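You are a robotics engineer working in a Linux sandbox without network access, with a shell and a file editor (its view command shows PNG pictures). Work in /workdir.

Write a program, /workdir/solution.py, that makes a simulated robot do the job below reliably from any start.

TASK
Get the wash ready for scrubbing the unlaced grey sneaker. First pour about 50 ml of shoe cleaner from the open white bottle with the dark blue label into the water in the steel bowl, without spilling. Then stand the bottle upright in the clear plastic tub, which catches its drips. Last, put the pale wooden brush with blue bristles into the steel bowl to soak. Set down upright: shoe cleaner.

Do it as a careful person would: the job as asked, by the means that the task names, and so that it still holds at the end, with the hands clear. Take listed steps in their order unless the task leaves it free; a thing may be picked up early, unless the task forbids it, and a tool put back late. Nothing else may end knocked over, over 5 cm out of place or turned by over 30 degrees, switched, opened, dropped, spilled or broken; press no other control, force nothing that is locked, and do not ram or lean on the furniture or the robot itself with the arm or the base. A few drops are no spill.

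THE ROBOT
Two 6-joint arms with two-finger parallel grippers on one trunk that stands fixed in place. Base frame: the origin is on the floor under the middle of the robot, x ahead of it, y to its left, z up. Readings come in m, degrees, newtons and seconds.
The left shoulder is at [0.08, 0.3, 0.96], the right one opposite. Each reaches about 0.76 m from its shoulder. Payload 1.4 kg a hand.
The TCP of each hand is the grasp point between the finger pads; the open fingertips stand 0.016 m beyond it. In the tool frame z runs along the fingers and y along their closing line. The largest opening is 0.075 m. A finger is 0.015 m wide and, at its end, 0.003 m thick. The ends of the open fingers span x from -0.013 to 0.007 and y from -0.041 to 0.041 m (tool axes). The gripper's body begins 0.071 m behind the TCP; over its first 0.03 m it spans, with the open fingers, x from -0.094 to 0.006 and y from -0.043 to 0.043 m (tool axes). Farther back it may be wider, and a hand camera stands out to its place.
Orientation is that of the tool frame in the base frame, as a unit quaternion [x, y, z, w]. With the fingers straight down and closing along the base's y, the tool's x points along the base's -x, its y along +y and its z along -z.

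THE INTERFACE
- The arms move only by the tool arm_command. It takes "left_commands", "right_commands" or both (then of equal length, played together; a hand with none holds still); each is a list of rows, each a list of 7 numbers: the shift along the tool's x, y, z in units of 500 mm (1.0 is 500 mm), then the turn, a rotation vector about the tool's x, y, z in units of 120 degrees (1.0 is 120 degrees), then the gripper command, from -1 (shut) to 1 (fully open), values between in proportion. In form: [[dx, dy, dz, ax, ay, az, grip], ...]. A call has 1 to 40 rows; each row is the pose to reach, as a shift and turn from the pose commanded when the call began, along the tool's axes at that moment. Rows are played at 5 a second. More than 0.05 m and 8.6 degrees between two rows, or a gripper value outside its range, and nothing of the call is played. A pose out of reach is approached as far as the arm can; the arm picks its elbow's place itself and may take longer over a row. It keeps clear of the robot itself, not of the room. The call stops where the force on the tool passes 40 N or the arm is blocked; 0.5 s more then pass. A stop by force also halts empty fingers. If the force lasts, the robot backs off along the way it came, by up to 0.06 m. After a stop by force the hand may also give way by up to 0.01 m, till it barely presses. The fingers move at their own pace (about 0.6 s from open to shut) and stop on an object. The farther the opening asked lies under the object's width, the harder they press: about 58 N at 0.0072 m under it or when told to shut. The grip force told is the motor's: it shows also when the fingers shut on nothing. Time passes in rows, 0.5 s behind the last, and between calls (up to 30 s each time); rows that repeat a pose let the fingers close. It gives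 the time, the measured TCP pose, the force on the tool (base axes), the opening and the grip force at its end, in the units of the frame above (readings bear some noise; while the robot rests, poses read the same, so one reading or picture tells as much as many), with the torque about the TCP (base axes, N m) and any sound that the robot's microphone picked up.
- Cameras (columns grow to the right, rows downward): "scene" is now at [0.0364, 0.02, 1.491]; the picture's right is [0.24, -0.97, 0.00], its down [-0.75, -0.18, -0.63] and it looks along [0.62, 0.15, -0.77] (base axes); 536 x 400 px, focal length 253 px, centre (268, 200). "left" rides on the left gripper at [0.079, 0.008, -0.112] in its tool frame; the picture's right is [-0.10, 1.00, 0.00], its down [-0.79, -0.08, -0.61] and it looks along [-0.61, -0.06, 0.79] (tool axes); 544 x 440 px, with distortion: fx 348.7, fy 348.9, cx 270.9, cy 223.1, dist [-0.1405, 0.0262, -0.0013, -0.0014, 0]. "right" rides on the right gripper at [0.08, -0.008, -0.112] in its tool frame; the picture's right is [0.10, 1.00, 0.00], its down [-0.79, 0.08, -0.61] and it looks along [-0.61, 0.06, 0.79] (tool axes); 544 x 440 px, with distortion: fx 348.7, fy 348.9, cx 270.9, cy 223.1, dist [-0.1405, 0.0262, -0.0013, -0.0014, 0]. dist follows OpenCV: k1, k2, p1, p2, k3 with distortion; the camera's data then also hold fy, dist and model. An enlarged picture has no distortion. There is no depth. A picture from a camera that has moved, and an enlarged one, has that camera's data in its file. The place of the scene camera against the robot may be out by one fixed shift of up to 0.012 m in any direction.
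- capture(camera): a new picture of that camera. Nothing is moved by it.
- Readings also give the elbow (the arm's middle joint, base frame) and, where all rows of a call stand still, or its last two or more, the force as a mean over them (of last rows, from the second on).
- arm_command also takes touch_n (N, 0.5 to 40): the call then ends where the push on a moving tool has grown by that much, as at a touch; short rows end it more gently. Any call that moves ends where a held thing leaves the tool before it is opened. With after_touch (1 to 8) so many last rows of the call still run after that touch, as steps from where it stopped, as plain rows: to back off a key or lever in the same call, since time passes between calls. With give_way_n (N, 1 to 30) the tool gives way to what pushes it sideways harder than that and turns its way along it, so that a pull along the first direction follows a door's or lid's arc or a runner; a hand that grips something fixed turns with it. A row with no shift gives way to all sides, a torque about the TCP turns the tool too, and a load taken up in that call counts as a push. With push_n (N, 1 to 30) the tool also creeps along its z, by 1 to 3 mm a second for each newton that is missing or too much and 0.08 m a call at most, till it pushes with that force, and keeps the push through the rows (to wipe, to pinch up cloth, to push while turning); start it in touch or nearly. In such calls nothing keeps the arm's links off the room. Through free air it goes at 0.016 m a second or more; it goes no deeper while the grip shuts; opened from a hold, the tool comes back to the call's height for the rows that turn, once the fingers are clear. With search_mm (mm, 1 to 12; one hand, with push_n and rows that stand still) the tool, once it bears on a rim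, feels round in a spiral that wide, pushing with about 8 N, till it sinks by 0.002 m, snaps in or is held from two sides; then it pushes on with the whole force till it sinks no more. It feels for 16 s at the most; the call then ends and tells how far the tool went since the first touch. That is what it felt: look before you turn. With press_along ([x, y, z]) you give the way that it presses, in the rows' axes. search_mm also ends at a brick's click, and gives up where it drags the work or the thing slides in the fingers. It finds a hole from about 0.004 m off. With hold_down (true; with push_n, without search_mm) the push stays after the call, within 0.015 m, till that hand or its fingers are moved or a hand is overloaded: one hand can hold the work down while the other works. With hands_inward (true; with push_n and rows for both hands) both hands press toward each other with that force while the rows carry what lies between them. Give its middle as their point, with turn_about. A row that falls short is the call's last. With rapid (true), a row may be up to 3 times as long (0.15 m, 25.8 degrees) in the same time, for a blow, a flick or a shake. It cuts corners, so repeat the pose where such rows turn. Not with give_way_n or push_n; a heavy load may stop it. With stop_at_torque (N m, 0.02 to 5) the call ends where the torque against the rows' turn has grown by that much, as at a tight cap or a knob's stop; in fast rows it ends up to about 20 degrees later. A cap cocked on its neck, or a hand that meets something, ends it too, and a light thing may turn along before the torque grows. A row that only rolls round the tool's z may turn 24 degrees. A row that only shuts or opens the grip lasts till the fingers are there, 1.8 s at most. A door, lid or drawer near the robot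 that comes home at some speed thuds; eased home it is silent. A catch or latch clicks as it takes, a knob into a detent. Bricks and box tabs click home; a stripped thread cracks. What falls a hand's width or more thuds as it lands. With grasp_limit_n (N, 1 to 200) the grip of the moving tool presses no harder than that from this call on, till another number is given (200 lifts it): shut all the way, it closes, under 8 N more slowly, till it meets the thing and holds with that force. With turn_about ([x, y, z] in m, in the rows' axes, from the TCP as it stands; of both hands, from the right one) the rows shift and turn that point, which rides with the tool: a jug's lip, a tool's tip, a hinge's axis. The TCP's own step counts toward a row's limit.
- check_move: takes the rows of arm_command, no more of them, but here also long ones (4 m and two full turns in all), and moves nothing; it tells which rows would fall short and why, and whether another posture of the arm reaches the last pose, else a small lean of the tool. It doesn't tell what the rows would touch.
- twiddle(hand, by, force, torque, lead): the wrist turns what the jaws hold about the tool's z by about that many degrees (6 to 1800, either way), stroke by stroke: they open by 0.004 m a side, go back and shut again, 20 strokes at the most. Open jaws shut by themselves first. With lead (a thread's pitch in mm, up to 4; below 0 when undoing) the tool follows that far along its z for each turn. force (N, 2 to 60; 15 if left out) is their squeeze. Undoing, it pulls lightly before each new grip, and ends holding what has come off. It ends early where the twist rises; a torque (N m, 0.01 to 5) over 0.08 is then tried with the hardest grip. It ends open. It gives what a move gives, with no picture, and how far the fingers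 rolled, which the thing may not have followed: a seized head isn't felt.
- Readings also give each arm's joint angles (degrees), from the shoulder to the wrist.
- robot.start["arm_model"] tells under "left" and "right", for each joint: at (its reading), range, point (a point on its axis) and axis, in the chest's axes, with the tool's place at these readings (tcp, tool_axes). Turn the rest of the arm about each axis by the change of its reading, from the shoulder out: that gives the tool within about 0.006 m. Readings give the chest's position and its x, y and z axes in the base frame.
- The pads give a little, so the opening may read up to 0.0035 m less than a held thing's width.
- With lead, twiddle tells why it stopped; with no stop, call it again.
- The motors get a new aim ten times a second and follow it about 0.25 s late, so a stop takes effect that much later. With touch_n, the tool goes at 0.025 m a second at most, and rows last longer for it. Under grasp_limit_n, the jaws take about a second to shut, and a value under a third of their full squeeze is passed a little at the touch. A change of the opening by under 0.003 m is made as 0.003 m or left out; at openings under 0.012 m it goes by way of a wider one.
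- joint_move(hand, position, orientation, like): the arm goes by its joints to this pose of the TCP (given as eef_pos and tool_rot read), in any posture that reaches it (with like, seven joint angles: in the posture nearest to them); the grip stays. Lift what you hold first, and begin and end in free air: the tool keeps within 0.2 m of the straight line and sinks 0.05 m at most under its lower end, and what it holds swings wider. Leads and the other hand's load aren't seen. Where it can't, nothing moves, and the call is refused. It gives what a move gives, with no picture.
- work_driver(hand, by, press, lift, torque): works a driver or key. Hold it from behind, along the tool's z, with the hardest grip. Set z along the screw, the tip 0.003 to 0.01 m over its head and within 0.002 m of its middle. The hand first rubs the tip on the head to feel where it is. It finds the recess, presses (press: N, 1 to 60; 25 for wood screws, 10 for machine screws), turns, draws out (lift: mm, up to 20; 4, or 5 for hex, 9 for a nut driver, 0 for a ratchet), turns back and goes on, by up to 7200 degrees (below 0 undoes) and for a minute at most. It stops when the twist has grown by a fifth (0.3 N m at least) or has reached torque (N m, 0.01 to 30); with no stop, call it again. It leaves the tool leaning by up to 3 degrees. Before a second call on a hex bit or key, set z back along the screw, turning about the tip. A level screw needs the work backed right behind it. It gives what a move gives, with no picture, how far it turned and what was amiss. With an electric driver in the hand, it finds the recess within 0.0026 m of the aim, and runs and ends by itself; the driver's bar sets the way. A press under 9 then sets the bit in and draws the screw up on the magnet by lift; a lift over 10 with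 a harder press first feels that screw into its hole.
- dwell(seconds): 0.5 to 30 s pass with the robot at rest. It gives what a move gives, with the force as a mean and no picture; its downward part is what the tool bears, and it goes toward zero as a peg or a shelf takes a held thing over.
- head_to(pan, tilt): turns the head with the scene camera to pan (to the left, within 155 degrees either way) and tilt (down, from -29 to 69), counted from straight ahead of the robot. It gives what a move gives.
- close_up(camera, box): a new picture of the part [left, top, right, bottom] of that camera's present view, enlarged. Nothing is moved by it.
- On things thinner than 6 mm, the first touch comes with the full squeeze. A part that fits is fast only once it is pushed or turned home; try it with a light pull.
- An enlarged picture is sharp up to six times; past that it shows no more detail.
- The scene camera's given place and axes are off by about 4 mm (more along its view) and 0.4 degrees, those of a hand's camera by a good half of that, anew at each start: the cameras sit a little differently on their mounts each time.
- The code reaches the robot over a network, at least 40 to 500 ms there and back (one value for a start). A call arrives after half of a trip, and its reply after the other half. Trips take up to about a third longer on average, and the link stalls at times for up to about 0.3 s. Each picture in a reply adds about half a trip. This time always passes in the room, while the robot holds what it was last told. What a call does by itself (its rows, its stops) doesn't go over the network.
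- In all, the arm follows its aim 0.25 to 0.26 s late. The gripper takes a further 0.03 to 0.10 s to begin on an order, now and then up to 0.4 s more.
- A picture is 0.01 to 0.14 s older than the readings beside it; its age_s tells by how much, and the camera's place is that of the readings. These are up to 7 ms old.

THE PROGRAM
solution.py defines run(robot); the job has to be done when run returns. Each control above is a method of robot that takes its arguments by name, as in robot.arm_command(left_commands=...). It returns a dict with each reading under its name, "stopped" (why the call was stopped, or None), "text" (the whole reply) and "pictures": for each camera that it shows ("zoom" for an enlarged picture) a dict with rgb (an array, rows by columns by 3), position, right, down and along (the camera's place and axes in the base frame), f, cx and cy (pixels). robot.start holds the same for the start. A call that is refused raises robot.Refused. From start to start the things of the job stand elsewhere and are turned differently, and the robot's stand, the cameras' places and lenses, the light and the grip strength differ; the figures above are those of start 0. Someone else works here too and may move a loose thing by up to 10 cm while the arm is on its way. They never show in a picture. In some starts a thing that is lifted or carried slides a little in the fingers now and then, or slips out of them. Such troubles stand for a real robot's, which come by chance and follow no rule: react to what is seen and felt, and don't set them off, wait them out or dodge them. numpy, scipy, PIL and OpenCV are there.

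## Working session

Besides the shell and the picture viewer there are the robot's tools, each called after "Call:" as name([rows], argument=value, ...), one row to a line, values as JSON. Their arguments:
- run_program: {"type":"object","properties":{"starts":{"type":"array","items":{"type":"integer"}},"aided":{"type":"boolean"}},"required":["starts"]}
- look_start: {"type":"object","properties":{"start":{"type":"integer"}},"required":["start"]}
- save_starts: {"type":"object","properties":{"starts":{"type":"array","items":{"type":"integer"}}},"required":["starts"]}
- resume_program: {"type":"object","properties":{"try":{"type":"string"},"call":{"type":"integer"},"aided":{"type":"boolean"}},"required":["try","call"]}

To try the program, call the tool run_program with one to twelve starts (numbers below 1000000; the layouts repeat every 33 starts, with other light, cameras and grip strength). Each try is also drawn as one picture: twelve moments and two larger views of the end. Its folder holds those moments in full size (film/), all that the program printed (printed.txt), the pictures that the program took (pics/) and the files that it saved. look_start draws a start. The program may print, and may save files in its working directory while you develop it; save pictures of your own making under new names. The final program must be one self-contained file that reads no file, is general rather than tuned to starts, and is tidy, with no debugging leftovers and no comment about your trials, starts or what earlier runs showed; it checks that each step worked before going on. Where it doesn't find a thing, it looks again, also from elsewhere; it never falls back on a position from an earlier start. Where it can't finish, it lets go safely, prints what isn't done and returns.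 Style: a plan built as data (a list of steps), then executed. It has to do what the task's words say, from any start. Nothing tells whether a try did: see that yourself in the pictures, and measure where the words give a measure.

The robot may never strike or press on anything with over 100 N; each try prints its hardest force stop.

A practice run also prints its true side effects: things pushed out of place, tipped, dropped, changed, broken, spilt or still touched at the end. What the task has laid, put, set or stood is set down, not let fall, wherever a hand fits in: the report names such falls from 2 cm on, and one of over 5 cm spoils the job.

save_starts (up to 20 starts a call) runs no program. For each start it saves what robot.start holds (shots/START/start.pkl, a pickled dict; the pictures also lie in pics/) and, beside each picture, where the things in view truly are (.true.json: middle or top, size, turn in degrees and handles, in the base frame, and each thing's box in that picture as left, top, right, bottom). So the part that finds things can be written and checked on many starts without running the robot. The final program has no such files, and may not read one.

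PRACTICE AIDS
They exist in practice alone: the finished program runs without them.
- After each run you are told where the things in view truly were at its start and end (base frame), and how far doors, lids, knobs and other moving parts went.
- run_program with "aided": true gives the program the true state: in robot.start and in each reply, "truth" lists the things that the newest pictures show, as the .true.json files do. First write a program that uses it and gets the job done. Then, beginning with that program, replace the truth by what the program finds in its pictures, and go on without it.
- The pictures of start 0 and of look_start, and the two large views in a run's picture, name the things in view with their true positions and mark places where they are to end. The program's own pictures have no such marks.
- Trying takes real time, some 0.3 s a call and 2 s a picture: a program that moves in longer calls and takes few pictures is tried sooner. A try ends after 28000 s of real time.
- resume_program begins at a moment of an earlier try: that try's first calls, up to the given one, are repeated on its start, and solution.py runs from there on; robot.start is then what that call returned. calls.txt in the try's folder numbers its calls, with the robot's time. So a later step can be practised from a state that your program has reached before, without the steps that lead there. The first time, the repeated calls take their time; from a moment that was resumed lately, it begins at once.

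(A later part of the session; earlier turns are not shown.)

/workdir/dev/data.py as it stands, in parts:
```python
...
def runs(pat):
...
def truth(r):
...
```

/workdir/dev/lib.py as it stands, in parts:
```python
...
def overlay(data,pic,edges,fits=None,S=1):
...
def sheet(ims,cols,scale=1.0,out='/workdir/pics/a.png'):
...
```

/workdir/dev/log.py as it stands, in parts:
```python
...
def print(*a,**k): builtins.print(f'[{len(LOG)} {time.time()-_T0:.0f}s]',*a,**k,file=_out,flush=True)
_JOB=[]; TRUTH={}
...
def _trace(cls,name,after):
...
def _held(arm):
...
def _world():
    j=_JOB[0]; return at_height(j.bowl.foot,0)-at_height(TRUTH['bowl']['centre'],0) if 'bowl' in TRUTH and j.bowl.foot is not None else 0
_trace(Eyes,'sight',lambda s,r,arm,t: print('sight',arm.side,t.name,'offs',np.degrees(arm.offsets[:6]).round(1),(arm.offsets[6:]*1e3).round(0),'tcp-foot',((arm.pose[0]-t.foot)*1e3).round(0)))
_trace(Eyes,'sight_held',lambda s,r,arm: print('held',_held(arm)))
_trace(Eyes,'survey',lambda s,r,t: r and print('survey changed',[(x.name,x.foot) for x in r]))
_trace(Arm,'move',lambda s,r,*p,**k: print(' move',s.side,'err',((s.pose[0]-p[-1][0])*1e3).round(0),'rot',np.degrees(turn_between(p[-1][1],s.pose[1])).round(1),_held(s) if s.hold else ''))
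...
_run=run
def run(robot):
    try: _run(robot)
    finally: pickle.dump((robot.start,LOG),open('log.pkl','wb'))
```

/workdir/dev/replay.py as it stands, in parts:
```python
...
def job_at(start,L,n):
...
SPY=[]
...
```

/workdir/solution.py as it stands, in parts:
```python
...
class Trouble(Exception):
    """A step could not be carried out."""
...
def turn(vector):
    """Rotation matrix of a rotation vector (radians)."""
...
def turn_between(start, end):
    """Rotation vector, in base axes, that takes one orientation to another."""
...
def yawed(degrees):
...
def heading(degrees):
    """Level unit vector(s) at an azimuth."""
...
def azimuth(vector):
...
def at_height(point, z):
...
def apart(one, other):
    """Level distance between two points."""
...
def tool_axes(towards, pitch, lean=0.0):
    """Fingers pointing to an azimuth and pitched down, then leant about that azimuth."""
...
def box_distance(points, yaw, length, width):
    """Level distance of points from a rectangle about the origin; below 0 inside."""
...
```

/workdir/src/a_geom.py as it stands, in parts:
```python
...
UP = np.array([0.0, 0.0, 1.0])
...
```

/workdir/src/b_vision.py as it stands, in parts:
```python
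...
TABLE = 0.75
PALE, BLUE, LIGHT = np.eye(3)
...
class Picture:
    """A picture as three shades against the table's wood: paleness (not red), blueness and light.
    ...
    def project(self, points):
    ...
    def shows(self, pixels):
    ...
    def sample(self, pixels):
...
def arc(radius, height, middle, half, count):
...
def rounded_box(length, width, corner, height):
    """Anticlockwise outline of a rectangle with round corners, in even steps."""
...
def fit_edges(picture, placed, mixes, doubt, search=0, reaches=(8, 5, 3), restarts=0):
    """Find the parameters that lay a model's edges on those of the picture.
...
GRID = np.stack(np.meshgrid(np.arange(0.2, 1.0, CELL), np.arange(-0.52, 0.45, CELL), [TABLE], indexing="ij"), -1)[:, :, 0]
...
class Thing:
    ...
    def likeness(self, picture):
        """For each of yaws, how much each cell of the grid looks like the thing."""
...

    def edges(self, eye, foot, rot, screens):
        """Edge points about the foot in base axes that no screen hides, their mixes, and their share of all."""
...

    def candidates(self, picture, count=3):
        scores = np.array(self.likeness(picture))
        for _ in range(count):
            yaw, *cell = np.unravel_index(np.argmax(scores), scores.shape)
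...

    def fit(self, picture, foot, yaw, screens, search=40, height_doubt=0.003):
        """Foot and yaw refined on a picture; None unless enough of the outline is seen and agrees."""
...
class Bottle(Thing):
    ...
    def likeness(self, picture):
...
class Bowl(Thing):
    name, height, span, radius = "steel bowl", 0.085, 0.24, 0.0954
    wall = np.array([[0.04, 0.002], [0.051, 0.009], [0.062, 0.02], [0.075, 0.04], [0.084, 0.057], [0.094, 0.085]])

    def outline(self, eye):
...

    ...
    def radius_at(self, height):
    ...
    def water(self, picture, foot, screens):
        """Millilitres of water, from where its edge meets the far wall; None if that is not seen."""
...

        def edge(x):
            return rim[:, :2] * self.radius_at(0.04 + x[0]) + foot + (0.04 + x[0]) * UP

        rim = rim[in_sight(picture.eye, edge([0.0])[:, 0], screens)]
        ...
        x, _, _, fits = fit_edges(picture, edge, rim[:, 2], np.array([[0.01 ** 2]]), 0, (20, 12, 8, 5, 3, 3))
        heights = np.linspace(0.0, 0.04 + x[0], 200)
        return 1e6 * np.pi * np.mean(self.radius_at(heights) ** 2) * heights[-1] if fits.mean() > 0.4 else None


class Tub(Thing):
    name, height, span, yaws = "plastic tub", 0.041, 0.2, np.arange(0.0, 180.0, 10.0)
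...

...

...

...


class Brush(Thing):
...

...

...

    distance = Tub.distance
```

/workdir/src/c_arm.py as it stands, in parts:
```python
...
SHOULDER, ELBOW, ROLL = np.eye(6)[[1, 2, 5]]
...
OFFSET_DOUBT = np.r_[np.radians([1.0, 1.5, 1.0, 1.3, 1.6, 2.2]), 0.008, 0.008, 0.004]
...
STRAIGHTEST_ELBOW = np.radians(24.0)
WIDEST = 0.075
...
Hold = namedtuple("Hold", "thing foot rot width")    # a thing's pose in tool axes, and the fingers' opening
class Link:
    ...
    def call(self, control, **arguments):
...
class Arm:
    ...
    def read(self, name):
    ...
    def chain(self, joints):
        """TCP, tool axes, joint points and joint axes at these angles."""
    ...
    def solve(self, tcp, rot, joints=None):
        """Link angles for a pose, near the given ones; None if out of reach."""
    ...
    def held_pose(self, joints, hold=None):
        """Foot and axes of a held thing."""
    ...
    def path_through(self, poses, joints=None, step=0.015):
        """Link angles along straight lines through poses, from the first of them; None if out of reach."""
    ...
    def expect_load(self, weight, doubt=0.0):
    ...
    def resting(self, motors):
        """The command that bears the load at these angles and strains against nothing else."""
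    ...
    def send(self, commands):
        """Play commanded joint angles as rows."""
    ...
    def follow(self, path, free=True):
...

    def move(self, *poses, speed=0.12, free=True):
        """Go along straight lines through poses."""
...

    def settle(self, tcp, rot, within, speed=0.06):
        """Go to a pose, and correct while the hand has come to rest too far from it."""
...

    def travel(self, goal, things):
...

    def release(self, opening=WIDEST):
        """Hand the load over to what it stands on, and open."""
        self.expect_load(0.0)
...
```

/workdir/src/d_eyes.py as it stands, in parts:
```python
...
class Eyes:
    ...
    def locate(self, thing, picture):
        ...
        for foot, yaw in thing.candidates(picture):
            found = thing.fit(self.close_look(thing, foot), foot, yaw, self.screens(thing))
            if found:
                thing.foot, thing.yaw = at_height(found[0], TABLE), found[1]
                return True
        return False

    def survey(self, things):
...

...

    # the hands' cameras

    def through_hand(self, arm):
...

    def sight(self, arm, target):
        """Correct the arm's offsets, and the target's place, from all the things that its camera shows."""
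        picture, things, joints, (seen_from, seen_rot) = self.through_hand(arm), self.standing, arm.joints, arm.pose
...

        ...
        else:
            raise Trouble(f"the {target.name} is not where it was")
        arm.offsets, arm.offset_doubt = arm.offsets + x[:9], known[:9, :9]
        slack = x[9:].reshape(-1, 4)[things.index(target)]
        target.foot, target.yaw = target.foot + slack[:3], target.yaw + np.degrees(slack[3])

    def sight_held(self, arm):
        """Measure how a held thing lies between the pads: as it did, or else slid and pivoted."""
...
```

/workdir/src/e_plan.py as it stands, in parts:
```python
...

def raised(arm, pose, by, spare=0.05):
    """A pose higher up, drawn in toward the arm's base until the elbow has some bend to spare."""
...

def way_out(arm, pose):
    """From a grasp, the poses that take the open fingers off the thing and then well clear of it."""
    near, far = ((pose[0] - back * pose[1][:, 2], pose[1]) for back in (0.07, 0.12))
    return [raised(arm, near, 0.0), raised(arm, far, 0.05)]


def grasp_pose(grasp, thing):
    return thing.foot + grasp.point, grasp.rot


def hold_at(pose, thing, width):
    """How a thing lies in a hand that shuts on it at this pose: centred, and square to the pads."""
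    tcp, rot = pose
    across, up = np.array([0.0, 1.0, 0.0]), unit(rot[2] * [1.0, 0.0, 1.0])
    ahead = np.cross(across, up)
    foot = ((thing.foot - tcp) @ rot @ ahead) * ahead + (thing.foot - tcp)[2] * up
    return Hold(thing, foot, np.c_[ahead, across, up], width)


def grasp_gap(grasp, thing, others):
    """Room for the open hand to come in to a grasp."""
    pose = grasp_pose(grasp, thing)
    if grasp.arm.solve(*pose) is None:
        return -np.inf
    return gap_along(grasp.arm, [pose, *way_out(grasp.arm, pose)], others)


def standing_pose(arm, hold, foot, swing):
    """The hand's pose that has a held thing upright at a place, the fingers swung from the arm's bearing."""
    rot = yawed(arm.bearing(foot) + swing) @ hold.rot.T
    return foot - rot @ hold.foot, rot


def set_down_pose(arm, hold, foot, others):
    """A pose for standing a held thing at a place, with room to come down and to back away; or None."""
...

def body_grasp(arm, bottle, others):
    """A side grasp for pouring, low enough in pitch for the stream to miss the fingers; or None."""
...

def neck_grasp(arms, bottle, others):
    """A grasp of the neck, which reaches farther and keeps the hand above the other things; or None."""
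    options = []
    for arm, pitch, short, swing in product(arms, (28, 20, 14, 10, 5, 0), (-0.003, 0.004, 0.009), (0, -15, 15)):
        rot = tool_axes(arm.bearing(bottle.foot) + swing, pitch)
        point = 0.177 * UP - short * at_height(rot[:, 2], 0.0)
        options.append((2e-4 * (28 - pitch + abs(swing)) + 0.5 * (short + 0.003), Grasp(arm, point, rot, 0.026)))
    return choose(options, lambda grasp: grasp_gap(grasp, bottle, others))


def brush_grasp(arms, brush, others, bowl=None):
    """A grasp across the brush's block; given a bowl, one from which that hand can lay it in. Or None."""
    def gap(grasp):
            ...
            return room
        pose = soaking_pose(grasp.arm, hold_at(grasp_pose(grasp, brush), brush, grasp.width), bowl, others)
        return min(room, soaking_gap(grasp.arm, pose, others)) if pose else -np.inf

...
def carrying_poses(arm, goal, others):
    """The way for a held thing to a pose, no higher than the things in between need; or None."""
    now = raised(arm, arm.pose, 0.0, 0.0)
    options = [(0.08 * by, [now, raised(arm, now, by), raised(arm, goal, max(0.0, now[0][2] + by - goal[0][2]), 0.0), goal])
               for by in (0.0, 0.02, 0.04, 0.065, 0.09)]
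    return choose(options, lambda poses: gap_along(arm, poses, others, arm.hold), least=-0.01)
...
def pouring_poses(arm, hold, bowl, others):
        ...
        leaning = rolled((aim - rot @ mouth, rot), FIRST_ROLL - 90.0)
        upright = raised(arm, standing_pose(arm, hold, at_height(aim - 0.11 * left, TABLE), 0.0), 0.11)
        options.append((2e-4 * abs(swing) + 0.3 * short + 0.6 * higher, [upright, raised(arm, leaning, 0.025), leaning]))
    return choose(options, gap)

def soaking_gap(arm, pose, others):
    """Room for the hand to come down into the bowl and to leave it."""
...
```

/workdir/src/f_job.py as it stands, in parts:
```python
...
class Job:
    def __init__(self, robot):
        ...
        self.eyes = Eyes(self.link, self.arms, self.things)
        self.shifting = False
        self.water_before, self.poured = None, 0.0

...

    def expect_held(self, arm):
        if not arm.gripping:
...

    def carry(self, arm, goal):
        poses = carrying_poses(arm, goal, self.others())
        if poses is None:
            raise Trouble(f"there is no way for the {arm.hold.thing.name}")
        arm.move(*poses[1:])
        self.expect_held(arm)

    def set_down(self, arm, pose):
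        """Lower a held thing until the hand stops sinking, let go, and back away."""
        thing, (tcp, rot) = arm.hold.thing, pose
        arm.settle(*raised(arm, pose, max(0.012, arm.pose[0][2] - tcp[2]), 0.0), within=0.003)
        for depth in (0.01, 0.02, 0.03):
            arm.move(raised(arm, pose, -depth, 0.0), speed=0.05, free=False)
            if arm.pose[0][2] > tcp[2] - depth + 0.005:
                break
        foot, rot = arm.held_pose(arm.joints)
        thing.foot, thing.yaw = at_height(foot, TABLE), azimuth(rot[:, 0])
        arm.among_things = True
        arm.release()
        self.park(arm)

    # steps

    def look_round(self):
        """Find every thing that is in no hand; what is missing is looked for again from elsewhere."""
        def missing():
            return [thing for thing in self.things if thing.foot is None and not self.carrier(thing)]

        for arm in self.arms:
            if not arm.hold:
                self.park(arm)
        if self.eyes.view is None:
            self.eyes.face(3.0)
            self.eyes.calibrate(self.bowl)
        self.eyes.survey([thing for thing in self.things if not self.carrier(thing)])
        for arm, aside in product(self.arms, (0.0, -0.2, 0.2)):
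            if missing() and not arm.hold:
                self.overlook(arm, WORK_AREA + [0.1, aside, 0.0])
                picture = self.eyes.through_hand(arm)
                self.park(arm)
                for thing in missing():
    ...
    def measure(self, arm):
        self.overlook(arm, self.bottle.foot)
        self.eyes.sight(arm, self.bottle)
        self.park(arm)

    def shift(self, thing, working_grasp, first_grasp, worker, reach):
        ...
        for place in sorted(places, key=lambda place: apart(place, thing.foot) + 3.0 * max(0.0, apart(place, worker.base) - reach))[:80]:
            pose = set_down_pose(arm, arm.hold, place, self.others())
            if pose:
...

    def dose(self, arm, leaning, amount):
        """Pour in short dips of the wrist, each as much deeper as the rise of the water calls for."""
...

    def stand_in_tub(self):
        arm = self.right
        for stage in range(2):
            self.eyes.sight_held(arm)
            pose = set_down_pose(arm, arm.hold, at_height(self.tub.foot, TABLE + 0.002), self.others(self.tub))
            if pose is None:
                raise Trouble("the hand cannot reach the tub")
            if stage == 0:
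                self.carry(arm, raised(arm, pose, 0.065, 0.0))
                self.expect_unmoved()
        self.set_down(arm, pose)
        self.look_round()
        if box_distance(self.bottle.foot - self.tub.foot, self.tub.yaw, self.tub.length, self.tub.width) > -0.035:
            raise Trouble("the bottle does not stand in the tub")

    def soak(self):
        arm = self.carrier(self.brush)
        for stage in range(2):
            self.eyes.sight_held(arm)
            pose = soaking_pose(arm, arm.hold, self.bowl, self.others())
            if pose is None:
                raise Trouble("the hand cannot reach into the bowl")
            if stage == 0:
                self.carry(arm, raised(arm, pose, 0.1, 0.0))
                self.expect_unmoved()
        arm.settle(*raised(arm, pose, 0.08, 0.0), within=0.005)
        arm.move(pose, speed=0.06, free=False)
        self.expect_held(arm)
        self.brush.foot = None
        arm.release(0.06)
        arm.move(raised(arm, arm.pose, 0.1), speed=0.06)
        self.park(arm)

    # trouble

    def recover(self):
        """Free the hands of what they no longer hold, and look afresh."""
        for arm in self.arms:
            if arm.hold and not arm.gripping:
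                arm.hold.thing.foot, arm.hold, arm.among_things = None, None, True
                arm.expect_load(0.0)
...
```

```bash
cd /workdir/dev; cat > r6.py <<'EOF'
from replay import *
import sys
pat=sys.argv[1]; show=[int(a) for a in sys.argv[2:]]; ims=[]
for st,s,L in runs(pat):
    out=[]; on=False
    for e in L:
        if e[1]=='close_up':
            job,_=job_at(s,L,e[0]); b=job.bowl
            if b.foot is None or not job.right.hold: continue
            d=e[3]['pictures']['zoom']; pic=Picture(d,job.eyes.raised*UP)
            if np.linalg.norm(pic.project(b.foot+0.06*UP)-[268,200])>25 or d['f']<900: continue
            scr=job.eyes.screens(b); found=b.fit(pic,b.foot,0.0,scr,height_doubt=0.02)
            w=found and b.water(pic,found[0],scr); r=SPY[-1][3]
            out.append(f"{e[0]}:{e[4]['time']:.1f}s:{w and round(w,1)}({r.fits.mean():.2f})")
            if e[0] in show: ims.append(overlay(d,pic,SPY[-1][2],r.fits))
    print(st,' '.join(out[7:]))
if ims: sheet(ims,3,0.9)
EOF
python3 r6.py 013_start6; python3 r6.py 013_start9;  python3 r6.py 013_start8; sed -n 56,76p ../runs/013_start6/calls.txt | tr '\n' ';'
```

```text
6 51:121.7s:454.7(0.82) 53:126.8s:455.3(0.81) 55:132.0s:459.3(0.83) 57:133.9s:459.9(0.83) 59:139.0s:489.9(0.80) 61:140.9s:474.6(0.81) 63:142.9s:474.8(0.77) 65:148.0s:504.7(0.91) 67:149.9s:489.9(0.75) 69:151.8s:489.2(0.75) 71:157.0s:518.2(0.82) 73:158.9s:517.7(0.81)
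9 53:128.2s:457.3(0.84) 55:133.6s:457.3(0.80) 57:138.9s:461.0(0.82) 59:141.1s:461.5(0.86) 61:146.5s:490.3(0.80) 63:148.6s:475.7(0.80) 65:150.8s:476.0(0.80) 67:156.2s:504.1(0.80) 69:158.3s:488.5(0.81) 71:160.5s:489.0(0.80) 73:165.9s:517.4(0.81) 75:168.0s:501.8(0.84) 77:170.2s:503.7(0.61) 79:175.6s:520.1(0.86) 81:177.7s:506.4(0.81) 83:179.9s:505.6(0.83)
8 55:114.3s:453.2(0.61) 57:119.6s:453.5(0.66) 59:125.0s:452.8(0.66) 61:130.3s:456.6(0.69) 63:132.4s:456.5(0.71) 65:137.7s:490.3(0.58) 67:139.8s:472.6(0.64) 69:141.9s:471.8(0.61) 71:147.2s:507.3(0.64) 73:149.2s:487.4(0.63) 75:151.3s:486.9(0.69) 77:156.6s:519.9(0.56) 79:158.7s:499.1(0.66) 81:160.8s:498.4(0.67) 83:166.1s:527.1(0.56) 85:168.2s:505.8(0.67) 87:170.3s:504.9(0.67)
56 133.9 s dwell;57 134.1 s close_up;58 139.0 s arm_command;59 139.3 s close_up;60 140.9 s dwell;61 141.2 s close_up;62 142.9 s dwell;63 143.1 s close_up;64 148.0 s arm_command;65 148.2 s close_up;66 149.9 s dwell;67 150.2 s close_up;68 151.8 s dwell;69 152.1 s close_up;70 157.0 s arm_command;71 157.2 s close_up;72 158.9 s dwell;73 159.1 s close_up;74 161.9 s arm_command;75 166.2 s arm_command;76 166.4 s capture;
```

```bash
cd /workdir && grep -v " dip " runs/013_start20/notes.txt | sed -n 2,28p | cut -c1-200; echo; for s in 0 4 5 6 7 8 9 12 14 31; do grep -B4 "grip right 0.075" runs/013_start$s/notes.txt | grep -E "held|move right" | tail -2 | cut -c1-200|sed "s/^/$s /"; done
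```

```text
[13 33s] sight right shoe cleaner bottle offs [-0.5  2.   0.6  1.1  0.8 -3.3] [ 9. -4.  0.] tcp-foot [-138.  -80.  199.]
[14 41s] == done measure
[16 57s] sight left shoe cleaner bottle offs [ 0.   1.   0.   0.9  1.1 -1.3] [13. -7.  2.] tcp-foot [-128.   72.  213.]
[17 67s] == done measure
[17 67s] == done shift
[23 86s]  move right err [0. 1. 2.] rot [ 0.3 -0.1 -0.2] 
[24 92s] sight right shoe cleaner bottle offs [-0.6  2.3  0.2  1.6  0.8 -4.4] [16.  1. -0.] tcp-foot [-55. -12. 134.]
[25 99s]  move right err [ 0.  0. -1.] rot [-0.3  0.   0. ] 
[26 103s]  move right err [-0.  1.  2.] rot [ 0.  -0.2  0.1] 
[27 105s]  grip right 0.0 0.0597 51.5
[28 110s]  move right err [ 2. -0.  0.] rot [ 0.2 -0.7 -0.1] bottle foot [102.6  -0.   40.5] pitch 21.8 w 0.0597 load 1.89 tilt 0.2 true tilt 0 est-true [-2. -4. -0.]
[28 110s] == done take
[29 112s] held bottle foot [107.3   1.5  38.3] pitch 23.0 w 0.0597 load 1.89 tilt 1.4 true tilt 0 est-true [-8. -5. -4.]
[30 123s]  move right err [-0. -0. -3.] rot [-0.   0.4  0.1] bottle foot [107.3   1.5  38.3] pitch 23.0 w 0.0597 load 1.90 tilt 0.4 true tilt 1 est-true [-4.  0. -2.]
[35 135s] held bottle foot [107.2   1.3  38.3] pitch 23.1 w 0.0597 load 1.90 tilt 0.3 true tilt 1 est-true [-4.  0. -2.]
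[36 149s]  move right err [-0. -1. -3.] rot [-0.2  0.9  0. ] bottle foot [107.2   1.3  38.3] pitch 23.1 w 0.0597 load 2.23 tilt 48.5 true tilt 48 est-true [-14.  -4.  -1.]
[81 790s]  move right err [2. 1. 7.] rot [ 0.5 -1.1 -0. ] bottle foot [107.2   1.3  38.3] pitch 23.1 w 0.0597 load 2.24 tilt 1.3 true tilt 0 est-true [-3. -2. -2.]
[81 790s] == done pour
[82 794s] held bottle foot [106.5   1.5  38.5] pitch 22.8 w 0.0597 load 2.24 tilt 1.0 true tilt 0 est-true [-3. -1. -1.]
[83 814s]  move right err [ 1. -1.  6.] rot [ 0.1 -0.9 -0.2] bottle foot [106.5   1.5  38.5] pitch 22.8 w 0.0597 load 2.21 tilt 0.9 true tilt 1 est-true [-9. -8. -7.]
[85 821s] held bottle foot [107.    2.3  38.9] pitch 22.9 w 0.0597 load 2.21 tilt 1.0 true tilt 1 est-true [-9. -7. -7.]
[86 834s]  move right err [1. 1. 5.] rot [-0.1 -0.7 -0. ] bottle foot [107.    2.3  38.9] pitch 22.9 w 0.0597 load 2.21 tilt 0.7 true tilt 1 est-true [-11.  -7.  -7.]
[87 839s]  move right err [ 5. -0. 14.] rot [ 0.2 -2.2 -0.1] bottle foot [107.    2.3  38.9] pitch 22.9 w 0.0597 load 2.21 tilt 2.2 true tilt 2 est-true [-12.  -8.  -9.]
[88 846s] TRUTH moved bottle [0.722, -0.234, 0.848] [0.724, -0.232, 0.848] 13.0 0
[89 846s]  grip right 0.075 0.0745 0.1
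[90 852s]  move right err [-1.  0. -5.] rot [-0.1  0.8  0. ] 
[93 864s] survey changed [('shoe cleaner bottle', array([ 0.7372, -0.2367,  0.75  ]))]

0 [98 805s] held bottle foot [100.    0.9  39.7] pitch 21.3 w 0.0593 load 2.55 tilt 0.3 true tilt 1 est-true [ 4. -4. -2.]
0 [99 811s]  move right err [2. 2. 9.] rot [ 0.3 -1.   0. ] bottle foot [100.    0.9  39.7] pitch 21.3 w 0.0593 load 2.55 tilt 1.1 true tilt 2 est-true [ 4. -4. -4.]
4 [146 1111s]  move right err [2. 3. 5.] rot [ 0.7 -0.8  0. ] brush foot [21.  -1.2 31.3] pitch 50.6 w 0.0408 load 0.52 tilt 1.1 true tilt 1 est-true [6. 7. 0.]
4 [149 1130s]  move right err [-1. -2. -0.] rot [-0.3  0.3 -0.1] 
5 [82 750s] held bottle foot [99.6 -1.4 39.5] pitch 21.2 w 0.0608 load 2.70 tilt 0.5 true tilt 1 est-true [-0. -0. -3.]
5 [83 762s]  move right err [ 5.  1. 10.] rot [ 0.4 -1.8 -0. ] bottle foot [99.6 -1.4 39.5] pitch 21.2 w 0.0602 load 2.70 tilt 1.9 true tilt 3 est-true [ 1. -2. -3.]
6 [79 734s] held bottle foot [115.6  -0.1  36.7] pitch 17.0 w 0.0592 load 2.62 tilt 0.5 true tilt 2 est-true [ 3. -0. -3.]
6 [80 741s]  move right err [2. 2. 8.] rot [ 0.1 -1.5  0.2] bottle foot [115.6  -0.1  36.7] pitch 17.0 w 0.0592 load 2.62 tilt 1.6 true tilt 3 est-true [ 2.  0. -4.]
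7 [99 727s] held bottle foot [114.9   1.2  29.4] pitch 11.6 w 0.0605 load 2.44 tilt 0.1 true tilt 1 est-true [-4. -0. -2.]
7 [100 734s]  move right err [ 3.  1. 10.] rot [ 0.2 -1.7  0.1] bottle foot [114.9   1.2  29.4] pitch 11.6 w 0.0605 load 2.44 tilt 1.7 true tilt 1 est-true [-6. -1. -2.]
8 [93 819s] held bottle foot [106.7  -0.9  37.2] pitch 17.2 w 0.0612 load 2.52 tilt 0.7 true tilt 1 est-true [-1. -1. -1.]
8 [94 826s]  move right err [ 4.  0. 10.] rot [ 0.3 -1.6 -0.1] bottle foot [106.7  -0.9  37.2] pitch 17.2 w 0.0612 load 2.52 tilt 1.6 true tilt 2 est-true [-3. -1. -2.]
9 [89 817s] held bottle foot [117.5   0.9  22.6] pitch 12.4 w 0.0592 load 2.34 tilt 1.0 true tilt 2 est-true [-1. -2. -5.]
9 [90 827s]  move right err [2. 1. 9.] rot [ 0.5 -1.4 -0. ] bottle foot [117.5   0.9  22.6] pitch 12.4 w 0.0592 load 2.34 tilt 1.5 true tilt 3 est-true [-2. -1. -5.]
12 [124 952s]  move right err [3. 3. 6.] rot [ 0.6 -0.7  0.4] brush foot [16.1  0.  29.8] pitch 60.2 w 0.0405 load 0.42 tilt 10.9 true tilt 11 est-true [-1.  0.  1.]
12 [127 969s]  move right err [-0. -0.  2.] rot [-0.1  0.2 -0. ] 
14 [95 822s] held bottle foot [101.6  -1.9  43.5] pitch 20.0 w 0.0594 load 2.49 tilt 0.5 true tilt 2 est-true [ 4.  0. -3.]
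14 [96 832s]  move right err [3. 1. 8.] rot [ 0.6 -1.5 -0.1] bottle foot [101.6  -1.9  43.5] pitch 20.0 w 0.0594 load 2.49 tilt 1.6 true tilt 4 est-true [ 3.  0. -4.]
31 [120 833s] held bottle foot [100.6   3.5  42.7] pitch 21.8 w 0.0592 load 2.26 tilt 0.9 true tilt 3 est-true [ 2.  0. -2.]
31 [121 841s]  move right err [ 4.  0. 12.] rot [ 0.1 -1.6 -0.1] bottle foot [100.6   3.5  42.7] pitch 21.8 w 0.0592 load 2.26 tilt 1.6 true tilt 4 est-true [ 2. -1. -1.]
```

```bash
cd /workdir/dev; python3 - <<'EOF'
from replay import *
for pat,ns,side in (('013_start31',range(43,50),'right'),('013_start1',range(26,31),'left'),('013_start7',range(25,30),'right')):
    _,s,L=next(runs(pat))
    for n in ns:
        e=L[n-1]; b=truth(e[3]).get('bottle') or {}
        print(n,e[1],e[4]['time'],e[4][side+'_eef_pos'],e[4][side+'_width'],e[4][side+'_gripper_force'],e[4][side+'_force'],b.get('centre'),b.get('tilt'),{k:v for k,v in e[3].items() if 'sound' in k})
EOF
```

```text
43 arm_command 99.9 [0.6805, -0.0285, 0.8577] 0.06 57.8 [-3.2, -2.5, -0.2] [0.676, -0.028, 0.844] 0 {}
44 arm_command 102.0 [0.6816, -0.0286, 0.8818] 0.06 58.1 [0.5, 0.1, -2.3] [0.677, -0.028, 0.867] 0 {}
45 capture 102.0 [0.6816, -0.0286, 0.8818] 0.06 58.1 [0.5, 0.1, -2.3] [0.677, -0.028, 0.867] 0 {}
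46 arm_command 105.9 [0.6851, -0.0192, 0.9545] 0.0 44.3 [-0.2, 0.1, 0.1] [0.674, -0.027, 0.844] 0 {}
47 joint_move 106.8 [0.6855, -0.0197, 0.9553] 0.0 44.6 [1.5, 1.0, 0.1] [0.674, -0.027, 0.844] 0 {}
48 arm_command 108.9 [0.6854, -0.0194, 0.9554] 0.0748 0.0 [1.8, 0.2, -0.1] [0.674, -0.027, 0.844] 0 {}
49 arm_command 113.4 [0.5765, -0.0505, 1.0455] 0.0748 0.1 [4.9, 2.6, 2.1] [0.674, -0.027, 0.844] 0 {}
26 arm_command 55.3 [0.7884, 0.1005, 0.9519] 0.0245 52.5 [-3.0, 1.6, -1.2] [0.793, 0.111, 0.844] 1 {}
27 arm_command 58.3 [0.79, 0.1006, 1.0098] 0.0 41.4 [-6.9, 1.5, -0.6] [0.786, 0.112, 0.844] 0 {}
28 joint_move 59.1 [0.7896, 0.1001, 1.022] 0.0 41.5 [-11.7, 3.9, -0.7] [0.786, 0.112, 0.844] 0 {}
29 arm_command 61.1 [0.7905, 0.0997, 1.0077] 0.0749 0.1 [8.0, -2.0, -0.8] [0.786, 0.112, 0.844] 0 {}
30 arm_command 65.3 [0.6779, 0.1305, 1.0792] 0.0749 0.0 [-1.0, 1.3, -0.6] [0.786, 0.112, 0.844] 0 {}
25 arm_command 59.7 [0.7847, -0.0914, 0.9487] 0.0238 56.7 [-7.6, -1.8, 0.0] [0.787, -0.093, 0.844] 0 {}
26 arm_command 61.4 [0.7874, -0.0903, 1.0154] 0.0 43.7 [-0.5, -0.6, -2.9] [0.785, -0.093, 0.844] 0 {}
27 joint_move 62.4 [0.7874, -0.0903, 1.0145] 0.0 43.2 [1.7, 0.4, -1.2] [0.785, -0.093, 0.844] 0 {}
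28 arm_command 64.6 [0.7874, -0.0904, 1.0142] 0.0745 0.1 [1.8, 0.6, 0.1] [0.785, -0.093, 0.844] 0 {}
29 arm_command 68.7 [0.6702, -0.124, 1.0714] 0.0745 0.0 [-1.7, 0.6, -0.8] [0.785, -0.093, 0.844] 0 {}
```

```bash
cd /workdir && python3 - <<'EOF'
def sub(p,old,new):
    s=open(p).read(); assert s.count(old)==1,(p,old,s.count(old)); open(p,'w').write(s.replace(old,new))
def between(p,a,b,new):
    s=open(p).read(); i=s.index(a); j=s.index(b,i) if b else len(s); open(p,'w').write(s[:i]+new+s[j:])
V='src/b_vision.py'
sub(V,'''    def edges(self, eye, foot, rot, screens):''','''    def genuine(self, picture, foot, yaw):
        """Whether what has the thing's outline here is the thing, and not a look-alike."""
        return True

    def edges(self, eye, foot, rot, screens):''')
sub(V,'''    def candidates(self, picture, count=3):
        scores = np.array(self.likeness(picture))
        for _ in range(count):''','''    def candidates(self, picture):
        """The likeliest feet and yaws; for a thing that had a place, only those near it."""
        scores = np.array(self.likeness(picture))
        if self.foot is not None:
            scores[:, np.linalg.norm(GRID - self.foot, axis=-1) > 0.13] = -1.0
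        for _ in range(3):''')
sub(V,'''    distance = Tub.distance''','''    def genuine(self, picture, foot, yaw):
        bristles = rounded_box(self.length - 0.008, self.width - 0.006, 0.008, 0.007) @ yawed(yaw).T + foot
        return (picture.sample(picture.project(bristles)[None])[0] @ BLUE > 0.6).mean() > 0.05

    def floats_in(self, bowl, picture):
        """Whether the brush's wood or bristles show on the water."""
        surface = np.vstack([arc(radius, 0.06, 0.0, 178.0, 60) for radius in np.linspace(0.01, 0.06, 11)]) + bowl.foot
        blue = picture.sample(picture.project(surface)[None])[0] @ BLUE
        return ((blue < -0.12) | (blue > 0.6)).mean() > 0.12

    distance = Tub.distance''')
sub(V,'''    name, height, span, radius = "steel bowl", 0.085, 0.24, 0.0954
''','''    name, height, span, radius = "steel bowl", 0.085, 0.24, 0.0954
    level = 0.04    # of the water
''')
sub(V,'''            return rim[:, :2] * self.radius_at(0.04 + x[0]) + foot + (0.04 + x[0]) * UP
''','''            return rim[:, :2] * self.radius_at(self.level + x[0]) + foot + (self.level + x[0]) * UP
''')
between(V,"        heights = np.linspace(0.0, 0.04 + x[0], 200)","class Tub",'''        if fits.mean() < 0.4:
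            return None
        self.level += x[0]
        return 1e6 * np.pi * np.mean(self.radius_at(np.linspace(0.0, self.level, 200)) ** 2) * self.level


''')
A='src/c_arm.py'
between(A,"    def release(",None,'''    def unload(self, tcp, rot):
        """Head for a pose while ceasing to bear the load, which so sinks onto what is under it."""
        motors = self.reaching(tcp, rot)[-1] - self.offsets[:6]
        self.expect_load(0.0)
        self.send([*np.linspace(self.command, self.resting(motors), 9)[1:], self.resting(motors)])

    def release(self):
        self.hold = None
        self.set_opening(WIDEST)
''')
between(A,"    def move(self","    def settle",'''    def reaching(self, *poses, step=0.015):
        """Link angles from here along straight lines through poses."""
        joints = np.clip(self.joints, *self.limits.T)
        path = self.path_through([self.chain(joints)[:2], *poses], joints, step)
        if path is None:
            raise Trouble(f"the {self.side} arm cannot reach there")
        return path[1:]

    def move(self, *poses, speed=0.12, free=True):
        self.follow(self.reaching(*poses, step=speed / 5.0), free)

''')
sub(A,"self.reaching(tcp, rot)[-1]","self.reaching((tcp, rot))[-1]")
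E='src/d_eyes.py'
sub(E,'''            found = thing.fit(self.close_look(thing, foot), foot, yaw, self.screens(thing))
            if found:''','''            close = self.close_look(thing, foot)
            found = thing.fit(close, foot, yaw, self.screens(thing))
            if found and thing.genuine(close, *found):''')
sub(E,'''    # the hands' cameras
''','''    def watch(self, arm):
        """Correct the arm's offsets from where the thing in its hand is seen, if it is."""
        joints, thing = arm.joints, arm.hold.thing
        foot, rot = arm.held_pose(joints)
        picture = self.close_look(thing, foot)
        edges, mixes, shown = thing.edges(picture.eye, foot, rot, self.screens(thing))

        def placed(x):
            new_foot, new_rot = arm.held_pose(joints + x[:6])
            return edges @ rot @ new_rot.T + new_foot + x[6:]

        if shown > 0.3:
            doubt = arm.offset_doubt + np.diag((0.3 * OFFSET_DOUBT) ** 2)
            fit = fit_edges(picture, placed, mixes, doubt, 30, (12, 8, 5, 3, 3))
            if fit.fits.mean() > 0.5:
                arm.offsets, arm.offset_doubt = arm.offsets + fit.x, fit.doubt

    # the hands' cameras
''')
sub(E,'''"""Correct the arm's offsets, and the target's place, from all the things that its camera shows."""''',
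'''"""Correct the arm's offsets and the target's place from its camera; False if the target is not there."""''')
sub(E,'''            raise Trouble(f"the {target.name} is not where it was")
''','''            return False
''')
sub(E,'''target.yaw + np.degrees(slack[3])
''','''target.yaw + np.degrees(slack[3])
        return True
''')
P='src/e_plan.py'
between(P,"def raised(","def way_out",'''def raised(arm, pose, by, spare=0.0):
    """A pose higher up, drawn in toward the arm's base as far as is needed for so much bend to spare at the elbow."""
    def drawn_in(distance):
        return pose[0] + by * UP - distance * heading(arm.bearing(pose[0])), pose[1]

    def reached(distance):
        joints = arm.solve(*drawn_in(distance))
        return joints is not None and joints @ ELBOW > STRAIGHTEST_ELBOW + np.radians(spare)

    short, enough = 0.0, 0.0 if reached(0.0) else 0.1
    while enough - short > 0.001:
        middle = (short + enough) / 2
        short, enough = (short, middle) if reached(middle) else (middle, enough)
    return drawn_in(enough)


def lifted(arm, pose, by):
    """A pose higher up, and not at full stretch, where the arm follows poorly."""
    return raised(arm, pose, by, spare=3.0)


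''')
s=open(P).read()
s=s.replace("[raised(arm, near, 0.0), raised(arm, far, 0.05)]","[lifted(arm, near, 0.0), lifted(arm, far, 0.05)]")
open(P,'w').write(s)
between(P,"def grasp_pose(","def standing_pose",'''def grasp_pose(grasp, thing):
    """The pose of a grasp, or as near to it as the arm reaches."""
    return raised(grasp.arm, (thing.foot + grasp.point, grasp.rot), 0.0)


def hold_at(pose, thing, width):
    """How a thing lies in a hand that shuts on it at this pose: as it stands, but centred between the pads."""
    tcp, rot = pose
    yaw = azimuth(np.cross(rot[:, 1], UP))
    if len(thing.yaws) > 1:
        yaw += (thing.yaw - yaw + 90.0) % 180.0 - 90.0
    aside = (at_height(thing.foot, tcp[2]) - tcp) @ rot[:, 1]
    return Hold(thing, (thing.foot - tcp) @ rot - [0.0, aside, 0.0], rot.T @ yawed(yaw), width)


def grasp_gap(grasp, thing, others, shortfall=0.0):
    """Room for the open hand to come in to a grasp, less what it falls short by, which is limited."""
    if not shortfall and grasp.arm.solve(thing.foot + grasp.point, grasp.rot) is None:
        return -np.inf
    pose = grasp_pose(grasp, thing)
    if apart(pose[0], thing.foot + grasp.point) > shortfall + 0.002:
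        return -np.inf
    return gap_along(grasp.arm, [pose, *way_out(grasp.arm, pose)], others)


''')
between(P,"def set_down_pose","def body_grasp",'''def set_down_poses(arm, hold, foot, others, over):
    """Poses so high over a place and on it, for standing a held thing there and backing away; or None."""
    def gap(pose):
        if arm.solve(pose[0] + over * UP, pose[1]) is None:
            return -np.inf
        return min(gap_along(arm, [pose, raised(arm, pose, over)], others, hold),
                   gap_along(arm, [pose, *way_out(arm, pose)], others))

    swings = (0, -10, 10, -20, 20, -35, 35)
    pose = choose([(2e-4 * abs(swing), standing_pose(arm, hold, foot, swing)) for swing in swings], gap)
    return pose and [raised(arm, pose, over), pose]


''')
between(P,"def neck_grasp","def brush_grasp",'''def neck_grasp(arms, bottle, others):
    """A grasp of the neck, which reaches farther and keeps the hand above the other things; or None."""
    options = []
    for arm, pitch, swing in product(arms, (28, 20, 14, 11, 8, 4, 0, -5, -10), (0, -15, 15)):
        rot = tool_axes(arm.bearing(bottle.foot) + swing, pitch)
        grasp = Grasp(arm, 0.177 * UP + 0.004 * at_height(rot[:, 2], 0.0), rot, 0.026)
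        short = apart(grasp_pose(grasp, bottle)[0], bottle.foot + grasp.point)
        options.append((2e-4 * (28 - pitch + abs(swing)) + 1.2 * short, grasp))
    return choose(options, lambda grasp: grasp_gap(grasp, bottle, others, shortfall=0.016))


''')
sub(P,'''        pose = soaking_pose(grasp.arm, hold_at(grasp_pose(grasp, brush), brush, grasp.width), bowl, others)
        return min(room, soaking_gap(grasp.arm, pose, others)) if pose else -np.inf''','''        poses = soaking_poses(grasp.arm, hold_at(grasp_pose(grasp, brush), brush, grasp.width), bowl, others)
        return min(room, gap_along(grasp.arm, poses, others)) if poses else -np.inf''')
sub(P,'''    now = raised(arm, arm.pose, 0.0, 0.0)
    options = [(0.08 * by, [now, raised(arm, now, by), raised(arm, goal, max(0.0, now[0][2] + by - goal[0][2]), 0.0), goal])
''','''    now = raised(arm, arm.pose, 0.0)
    above_goal = now[0][2] - goal[0][2]
    options = [(0.08 * by, [now, lifted(arm, now, by), raised(arm, goal, max(0.0, above_goal + by)), goal])
''')
sub(P,"upright = raised(arm,","upright = lifted(arm,")
sub(P,"[upright, raised(arm, leaning, 0.025), leaning]","[upright, lifted(arm, leaning, 0.025), leaning]")
between(P,"def soaking_gap",None,'''def soaking_poses(arm, hold, bowl, others):
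    """Poses over the bowl and in it, with the held brush just afloat and as level as the reach allows; or None."""
    def gap(pose):
        return -np.inf if arm.solve(*pose) is None else gap_along(arm, [pose, raised(arm, pose, 0.1)], others)

    bearing, options = arm.bearing(bowl.foot), []
    for steeper, short, swing in product((0, 10, -10, 20, -20), (0.0, 0.008), (0, -25, 25)):
        lie = yawed(bearing + swing) @ turn([0.0, np.radians(steeper), 0.0])
        foot = bowl.foot + (bowl.level + 0.008) * UP - short * heading(bearing) - hold.thing.height / 2 * lie[:, 2]
        rot = lie @ hold.rot.T
        options.append((1e-4 * abs(swing) + 3e-4 * abs(steeper) + 0.4 * short, (foot - rot @ hold.foot, rot)))
    pose = choose(options, gap)
    return pose and [raised(arm, pose, 0.1), pose]
''')
J='src/f_job.py'
sub(J,'''        self.shifting = False
        self.water_before''','''        self.shifting = self.soaking = False
        self.water_before''')
between(J,"    def carry(self","    # steps",'''    def carry(self, arm, goal):
        poses = carrying_poses(arm, goal, self.others())
        if poses is None:
            raise Trouble(f"there is no way for the {arm.hold.thing.name}")
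        arm.move(*poses[1:])
        self.expect_held(arm)

    def bring(self, arm, target, choose_poses):
        """Carry a held thing to the first of some poses at a target, look again there, and choose them anew."""
        def measured_poses():
            self.eyes.sight_held(arm)
            self.eyes.watch(arm)
            poses = choose_poses(arm, arm.hold, target, self.others())
            if poses is None:
                raise Trouble(f"the hand cannot reach the {target.name}")
            return poses

        self.carry(arm, measured_poses()[0])
        self.expect_unmoved()
        return measured_poses()

    def set_down(self, arm, over, pose):
        """Lower a held thing, let it take its own weight, let go, and back away."""
        thing = arm.hold.thing
        arm.settle(*over, within=0.003)
        arm.move(pose, speed=0.05, free=False)
        if arm.pose[0][2] > pose[0][2] + 0.02:
            arm.move(over, speed=0.05, free=False)
            raise Trouble(f"something is in the way of the {thing.name}")
        arm.unload(*raised(arm, pose, -0.004))
        self.leave(arm)
        arm.release()
        self.park(arm)

    def leave(self, arm):
        """Note that a held thing is now under the hand."""
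        foot, rot = arm.held_pose(arm.joints)
        arm.hold.thing.foot, arm.hold.thing.yaw = at_height(foot, TABLE), azimuth(rot[:, 0])
        arm.hold, arm.among_things = None, True
        arm.expect_load(0.0)

''')
sub(J,'''        self.leave(arm)
        arm.release()
        self.park(arm)

    def leave''','''        self.leave(arm)
        arm.set_opening(WIDEST)
        self.park(arm)

    def leave''')
between(A,"\n    def release(",None,'')
sub(J,'''        self.eyes.sight(arm, self.bottle)
        self.park(arm)''','''        self.expect_sighted(arm, self.bottle)
        self.park(arm)''')
sub(J,'''    def expect_held(''','''    def expect_sighted(self, arm, thing):
        if not self.eyes.sight(arm, thing):
            raise Trouble(f"the {thing.name} is not where it was")

    def expect_held(''')
between(J,"            pose = set_down_pose(arm, arm.hold, place, self.others())","    def dose(",'''            poses = set_down_poses(arm, arm.hold, place, self.others(), over=0.025)
            if poses:
                moved.foot, moved.yaw = place, azimuth(poses[1][1] @ arm.hold.rot[:, 0])
                if working_grasp(moved):
                    break
        else:
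            raise Trouble(f"there is no free place for the {thing.name}")
        self.carry(arm, poses[0])
        self.set_down(arm, *poses)
        self.shifting = False
        self.look_round()

    def take(self, thing, choose_grasp):
        """Come in to a grasp in stages, looking at each, then shut the fingers and lift a little."""
        if self.carrier(thing):
            return
        grasp = choose_grasp(thing)
        if grasp is None:
            raise Trouble(f"no grasp reaches the {thing.name}")
        arm = grasp.arm
        near, far = way_out(arm, grasp_pose(grasp, thing))
        arm.travel(arm.solve(*far), self.others())
        self.expect_unmoved()
        arm.among_things = True
        arm.move(near)
        self.expect_sighted(arm, thing)
        arm.settle(*way_out(arm, grasp_pose(grasp, thing))[0], within=0.004)
        arm.move(grasp_pose(grasp, thing), speed=0.06)
        self.eyes.sight(arm, thing)
        arm.settle(*grasp_pose(grasp, thing), within=0.004)
        if apart(arm.pose[0], thing.foot) > 0.01 or abs((arm.pose[0] - thing.foot - grasp.point)[2]) > 0.008:
            raise Trouble(f"the fingers do not get round the {thing.name}")
        arm.set_opening(0.0)
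        if abs(arm.read("width") - grasp.width) > 0.008:
            raise Trouble(f"the fingers have missed the {thing.name}")
        arm.hold, arm.among_things = hold_at(arm.pose, thing, arm.read("width")), False
        arm.expect_load(thing.weight, 0.3 * thing.weight)
        arm.move(lifted(arm, arm.pose, 0.025), speed=0.06)
        self.expect_held(arm)

    def pour(self, amount):
        if self.poured > amount - 4.0:
            return
        arm = self.right
        upright, halfway, leaning = self.bring(arm, self.bowl, pouring_poses)
        arm.move(halfway, leaning)
        arm.settle(*leaning, within=0.006)
        command = arm.command
        try:
            self.dose(arm, command, amount)
        finally:
            if arm.gripping and not arm.adrift:
                arm.send(np.linspace(arm.command, command, 10)[1:])
                arm.move(halfway, upright)

    def calm_water(self, known):
        """Millilitres in the bowl. Stirred water reads high, so a changed reading has to hold for a while."""
        level, last = self.eyes.water(self.bowl), known
        for count in range(6):
            if None not in (level, last) and abs(level - last) < 2.0:
                return level
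            self.link.call("dwell", seconds=2.0)
            level, last = self.eyes.water(self.bowl), level if count else None
        raise Trouble("the water's level cannot be read")

''')
between(J,"    def stand_in_tub(","def run(",'''    def stand_in_tub(self):
        def tub_poses(arm, hold, tub, others):
            return set_down_poses(arm, hold, tub.foot + 0.003 * UP, [thing for thing in others if thing is not tub], over=0.06)

        self.set_down(self.right, *self.bring(self.right, self.tub, tub_poses))
        self.look_round()
        if box_distance(self.bottle.foot - self.tub.foot, self.tub.yaw, self.tub.length, self.tub.width) > -0.035:
            raise Trouble("the bottle does not stand in the tub")

    def soak(self):
        arm = self.carrier(self.brush)
        over, afloat = self.bring(arm, self.bowl, soaking_poses)
        arm.settle(*over, within=0.005)
        arm.move(afloat, speed=0.06, free=False)
        self.leave(arm)
        arm.set_opening(WIDEST)
        arm.move(over, speed=0.05)
        arm.among_things = False
        self.look_round()
        if not self.soaking:
            raise Trouble("the brush is not in the bowl")

    # trouble

    def recover(self):
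        """Free the hands of what they no longer hold, and look afresh."""
        for arm in self.arms:
            if arm.hold and not arm.gripping:
                self.leave(arm)
            if arm.adrift:
                arm.resume()
            if not arm.hold and arm.grip < 1.0:
                arm.set_opening(WIDEST)
        self.look_round()

    def let_go(self):
        """Stand whatever is still held on a free place, and take the hands away."""
        for arm in self.arms:
            if arm.gripping:
                places = sorted(free_places(self.eyes.bare, arm.hold.thing, self.others()), key=lambda place: apart(place, arm.pose[0]))
                poses = next(filter(None, (set_down_poses(arm, arm.hold, place, self.others(), 0.025) for place in places)), None)
                if poses:
                    self.carry(arm, poses[0])
                    self.set_down(arm, *poses)
            else:
                self.park(arm)


''')
sub(J,'''        def missing():
            return [thing for thing in self.things if thing.foot is None and not self.carrier(thing)]
''','''        def loose():
            return [thing for thing in self.things if not self.carrier(thing) and not (thing is self.brush and self.soaking)]

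        def missing():
            return [thing for thing in loose() if thing.foot is None]
''')
sub(J,'''        self.eyes.survey([thing for thing in self.things if not self.carrier(thing)])
''','''        if self.poured and self.bowl.foot is not None and not self.carrier(self.brush):
            self.soaking = self.brush.floats_in(self.bowl, self.eyes.close_look(self.bowl, self.bowl.foot))
        self.eyes.survey(loose())
''')
between(J,"def run(",None,'''def run(robot):
    job = Job(robot)
    plan, index, troubles, shaken = job.plan(), 0, 0, False
    while not job.soaking and troubles < MOST_TROUBLES:
        step = plan[index]
        try:
            if shaken:
                job.recover()
                index, shaken = index - step.back, False
            else:
                step.action(*step.arguments)
                index += 1
        except Trouble as trouble:
            print(f"Trouble while trying to {step.goal}: {trouble}.")
            troubles, shaken = troubles + 1, True
    if job.soaking:
        print(f"Done: about {job.poured:.0f} ml poured, the bottle is in the tub, the brush is in the bowl.")
        return
    try:
        job.let_go()
    except Trouble as trouble:
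        print(f"Trouble while letting go: {trouble}.")
    print("Not done: " + "; ".join(step.goal for step in plan[index:]) + ".")
''')
L='dev/log.py'
sub(L,"print('sight',arm.side,t.name,","print('sight',r,arm.side,t.name,")
sub(L,"_trace(Eyes,'survey'","_trace(Eyes,'watch',lambda s,r,arm: print('watch',_held(arm)))\n_trace(Arm,'unload',lambda s,r,*p: print(' unload err',((s.pose[0]-p[0])*1e3).round(0),'rot',np.degrees(turn_between(p[1],s.pose[1])).round(1),_held(s)))\n_trace(Eyes,'survey'")
sub(L,"    j=_JOB[0]; return at_height(j.bowl.foot,0)-at_height(TRUTH['bowl']['centre'],0) if 'bowl' in TRUTH and j.bowl.foot is not None else 0","    j=_JOB[0]; return at_height(j.tub.foot,0)-at_height(TRUTH['tub']['centre'],0) if 'tub' in TRUTH and j.tub.foot is not None else 0")
EOF
./build.sh dev/nopour.py dev/log.py; cat dev/p1.py; python3 -m pyflakes solution.py 2>&1 | head
```

```text
from lib import *
import time; sys.path.insert(0,'/workdir'); import kin
class FR: Refused=Exception
def world(i):
    r=FR(); r.start=kin.start(i); l=Link(r); T=kin.layout(i); th={}
    for k,C in dict(bottle=Bottle,bowl=Bowl,tub=Tub,brush=Brush).items():
        t=C(); t.foot=at_height(T[k]['centre'],TABLE); t.yaw=T[k]['yaw']; th[k]=t
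    return Arm(l,'left'),Arm(l,'right'),th
def desc(g):
    if g is None: return '-'
    return f'{g.arm.side[0]} p{np.degrees(np.arcsin(-g.rot[2,2])):.0f} l{np.degrees(np.arcsin(g.rot[2,1])):.0f}'
if __name__=='__main__':
  for i in range(33):
    t0=time.time(); L,R,th=world(i); B,W,T,C=[th[k] for k in('bottle','bowl','tub','brush')]
    g=body_grasp(R,B,[W,T,C]); s=f'{i:2d} R{apart(B.foot,R.base):.3f} body {desc(g)}'
    if g: s+=f' gap {grasp_gap(g,B,[W,T,C])*1e3:.0f}'
    else:
        n=neck_grasp([L,R],B,[W,T,C]); s+=f' neck {desc(n)}'+(f' gap {grasp_gap(n,B,[W,T,C])*1e3:.0f}' if n else '')
        g=Grasp(R,0.108*UP,tool_axes(0,22),0.061)
    h=hold_at(grasp_pose(g,B),B,0.061); pp=pouring_poses(R,h,W,[W,T,C]); sd=set_down_pose(R,h,T.foot,[W,C])
    s+=' | pour '+('-' if pp is None else f'sw{azimuth(pp[2][1][:,2])-R.bearing(W.foot):.0f} z{rolled(pp[2],45)[0][2]:.3f} gap {gap_along(R,pp+[rolled(pp[2],32),rolled(pp[2],64)],[W,T,C],h)*1e3:.0f}')+f' tub {sd is not None}'
    B.foot=T.foot.copy()
    b=brush_grasp([L,R],C,[W,T,B],W); s+=f' | brush {desc(b)}'
    if b: sp=soaking_pose(b.arm,hold_at(grasp_pose(b,C),C,0.041),W,[W,T,B]); s+=f' gap {grasp_gap(b,C,[W,T,B])*1e3:.0f} soak p{np.degrees(np.arcsin(-sp[1][2,2])):.0f} z{sp[0][2]:.3f} gap {soaking_gap(b.arm,sp,[W,T,B])*1e3:.0f}'
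    print(s,f'{time.time()-t0:.1f}s')
python3.13: No module named pyflakes
```

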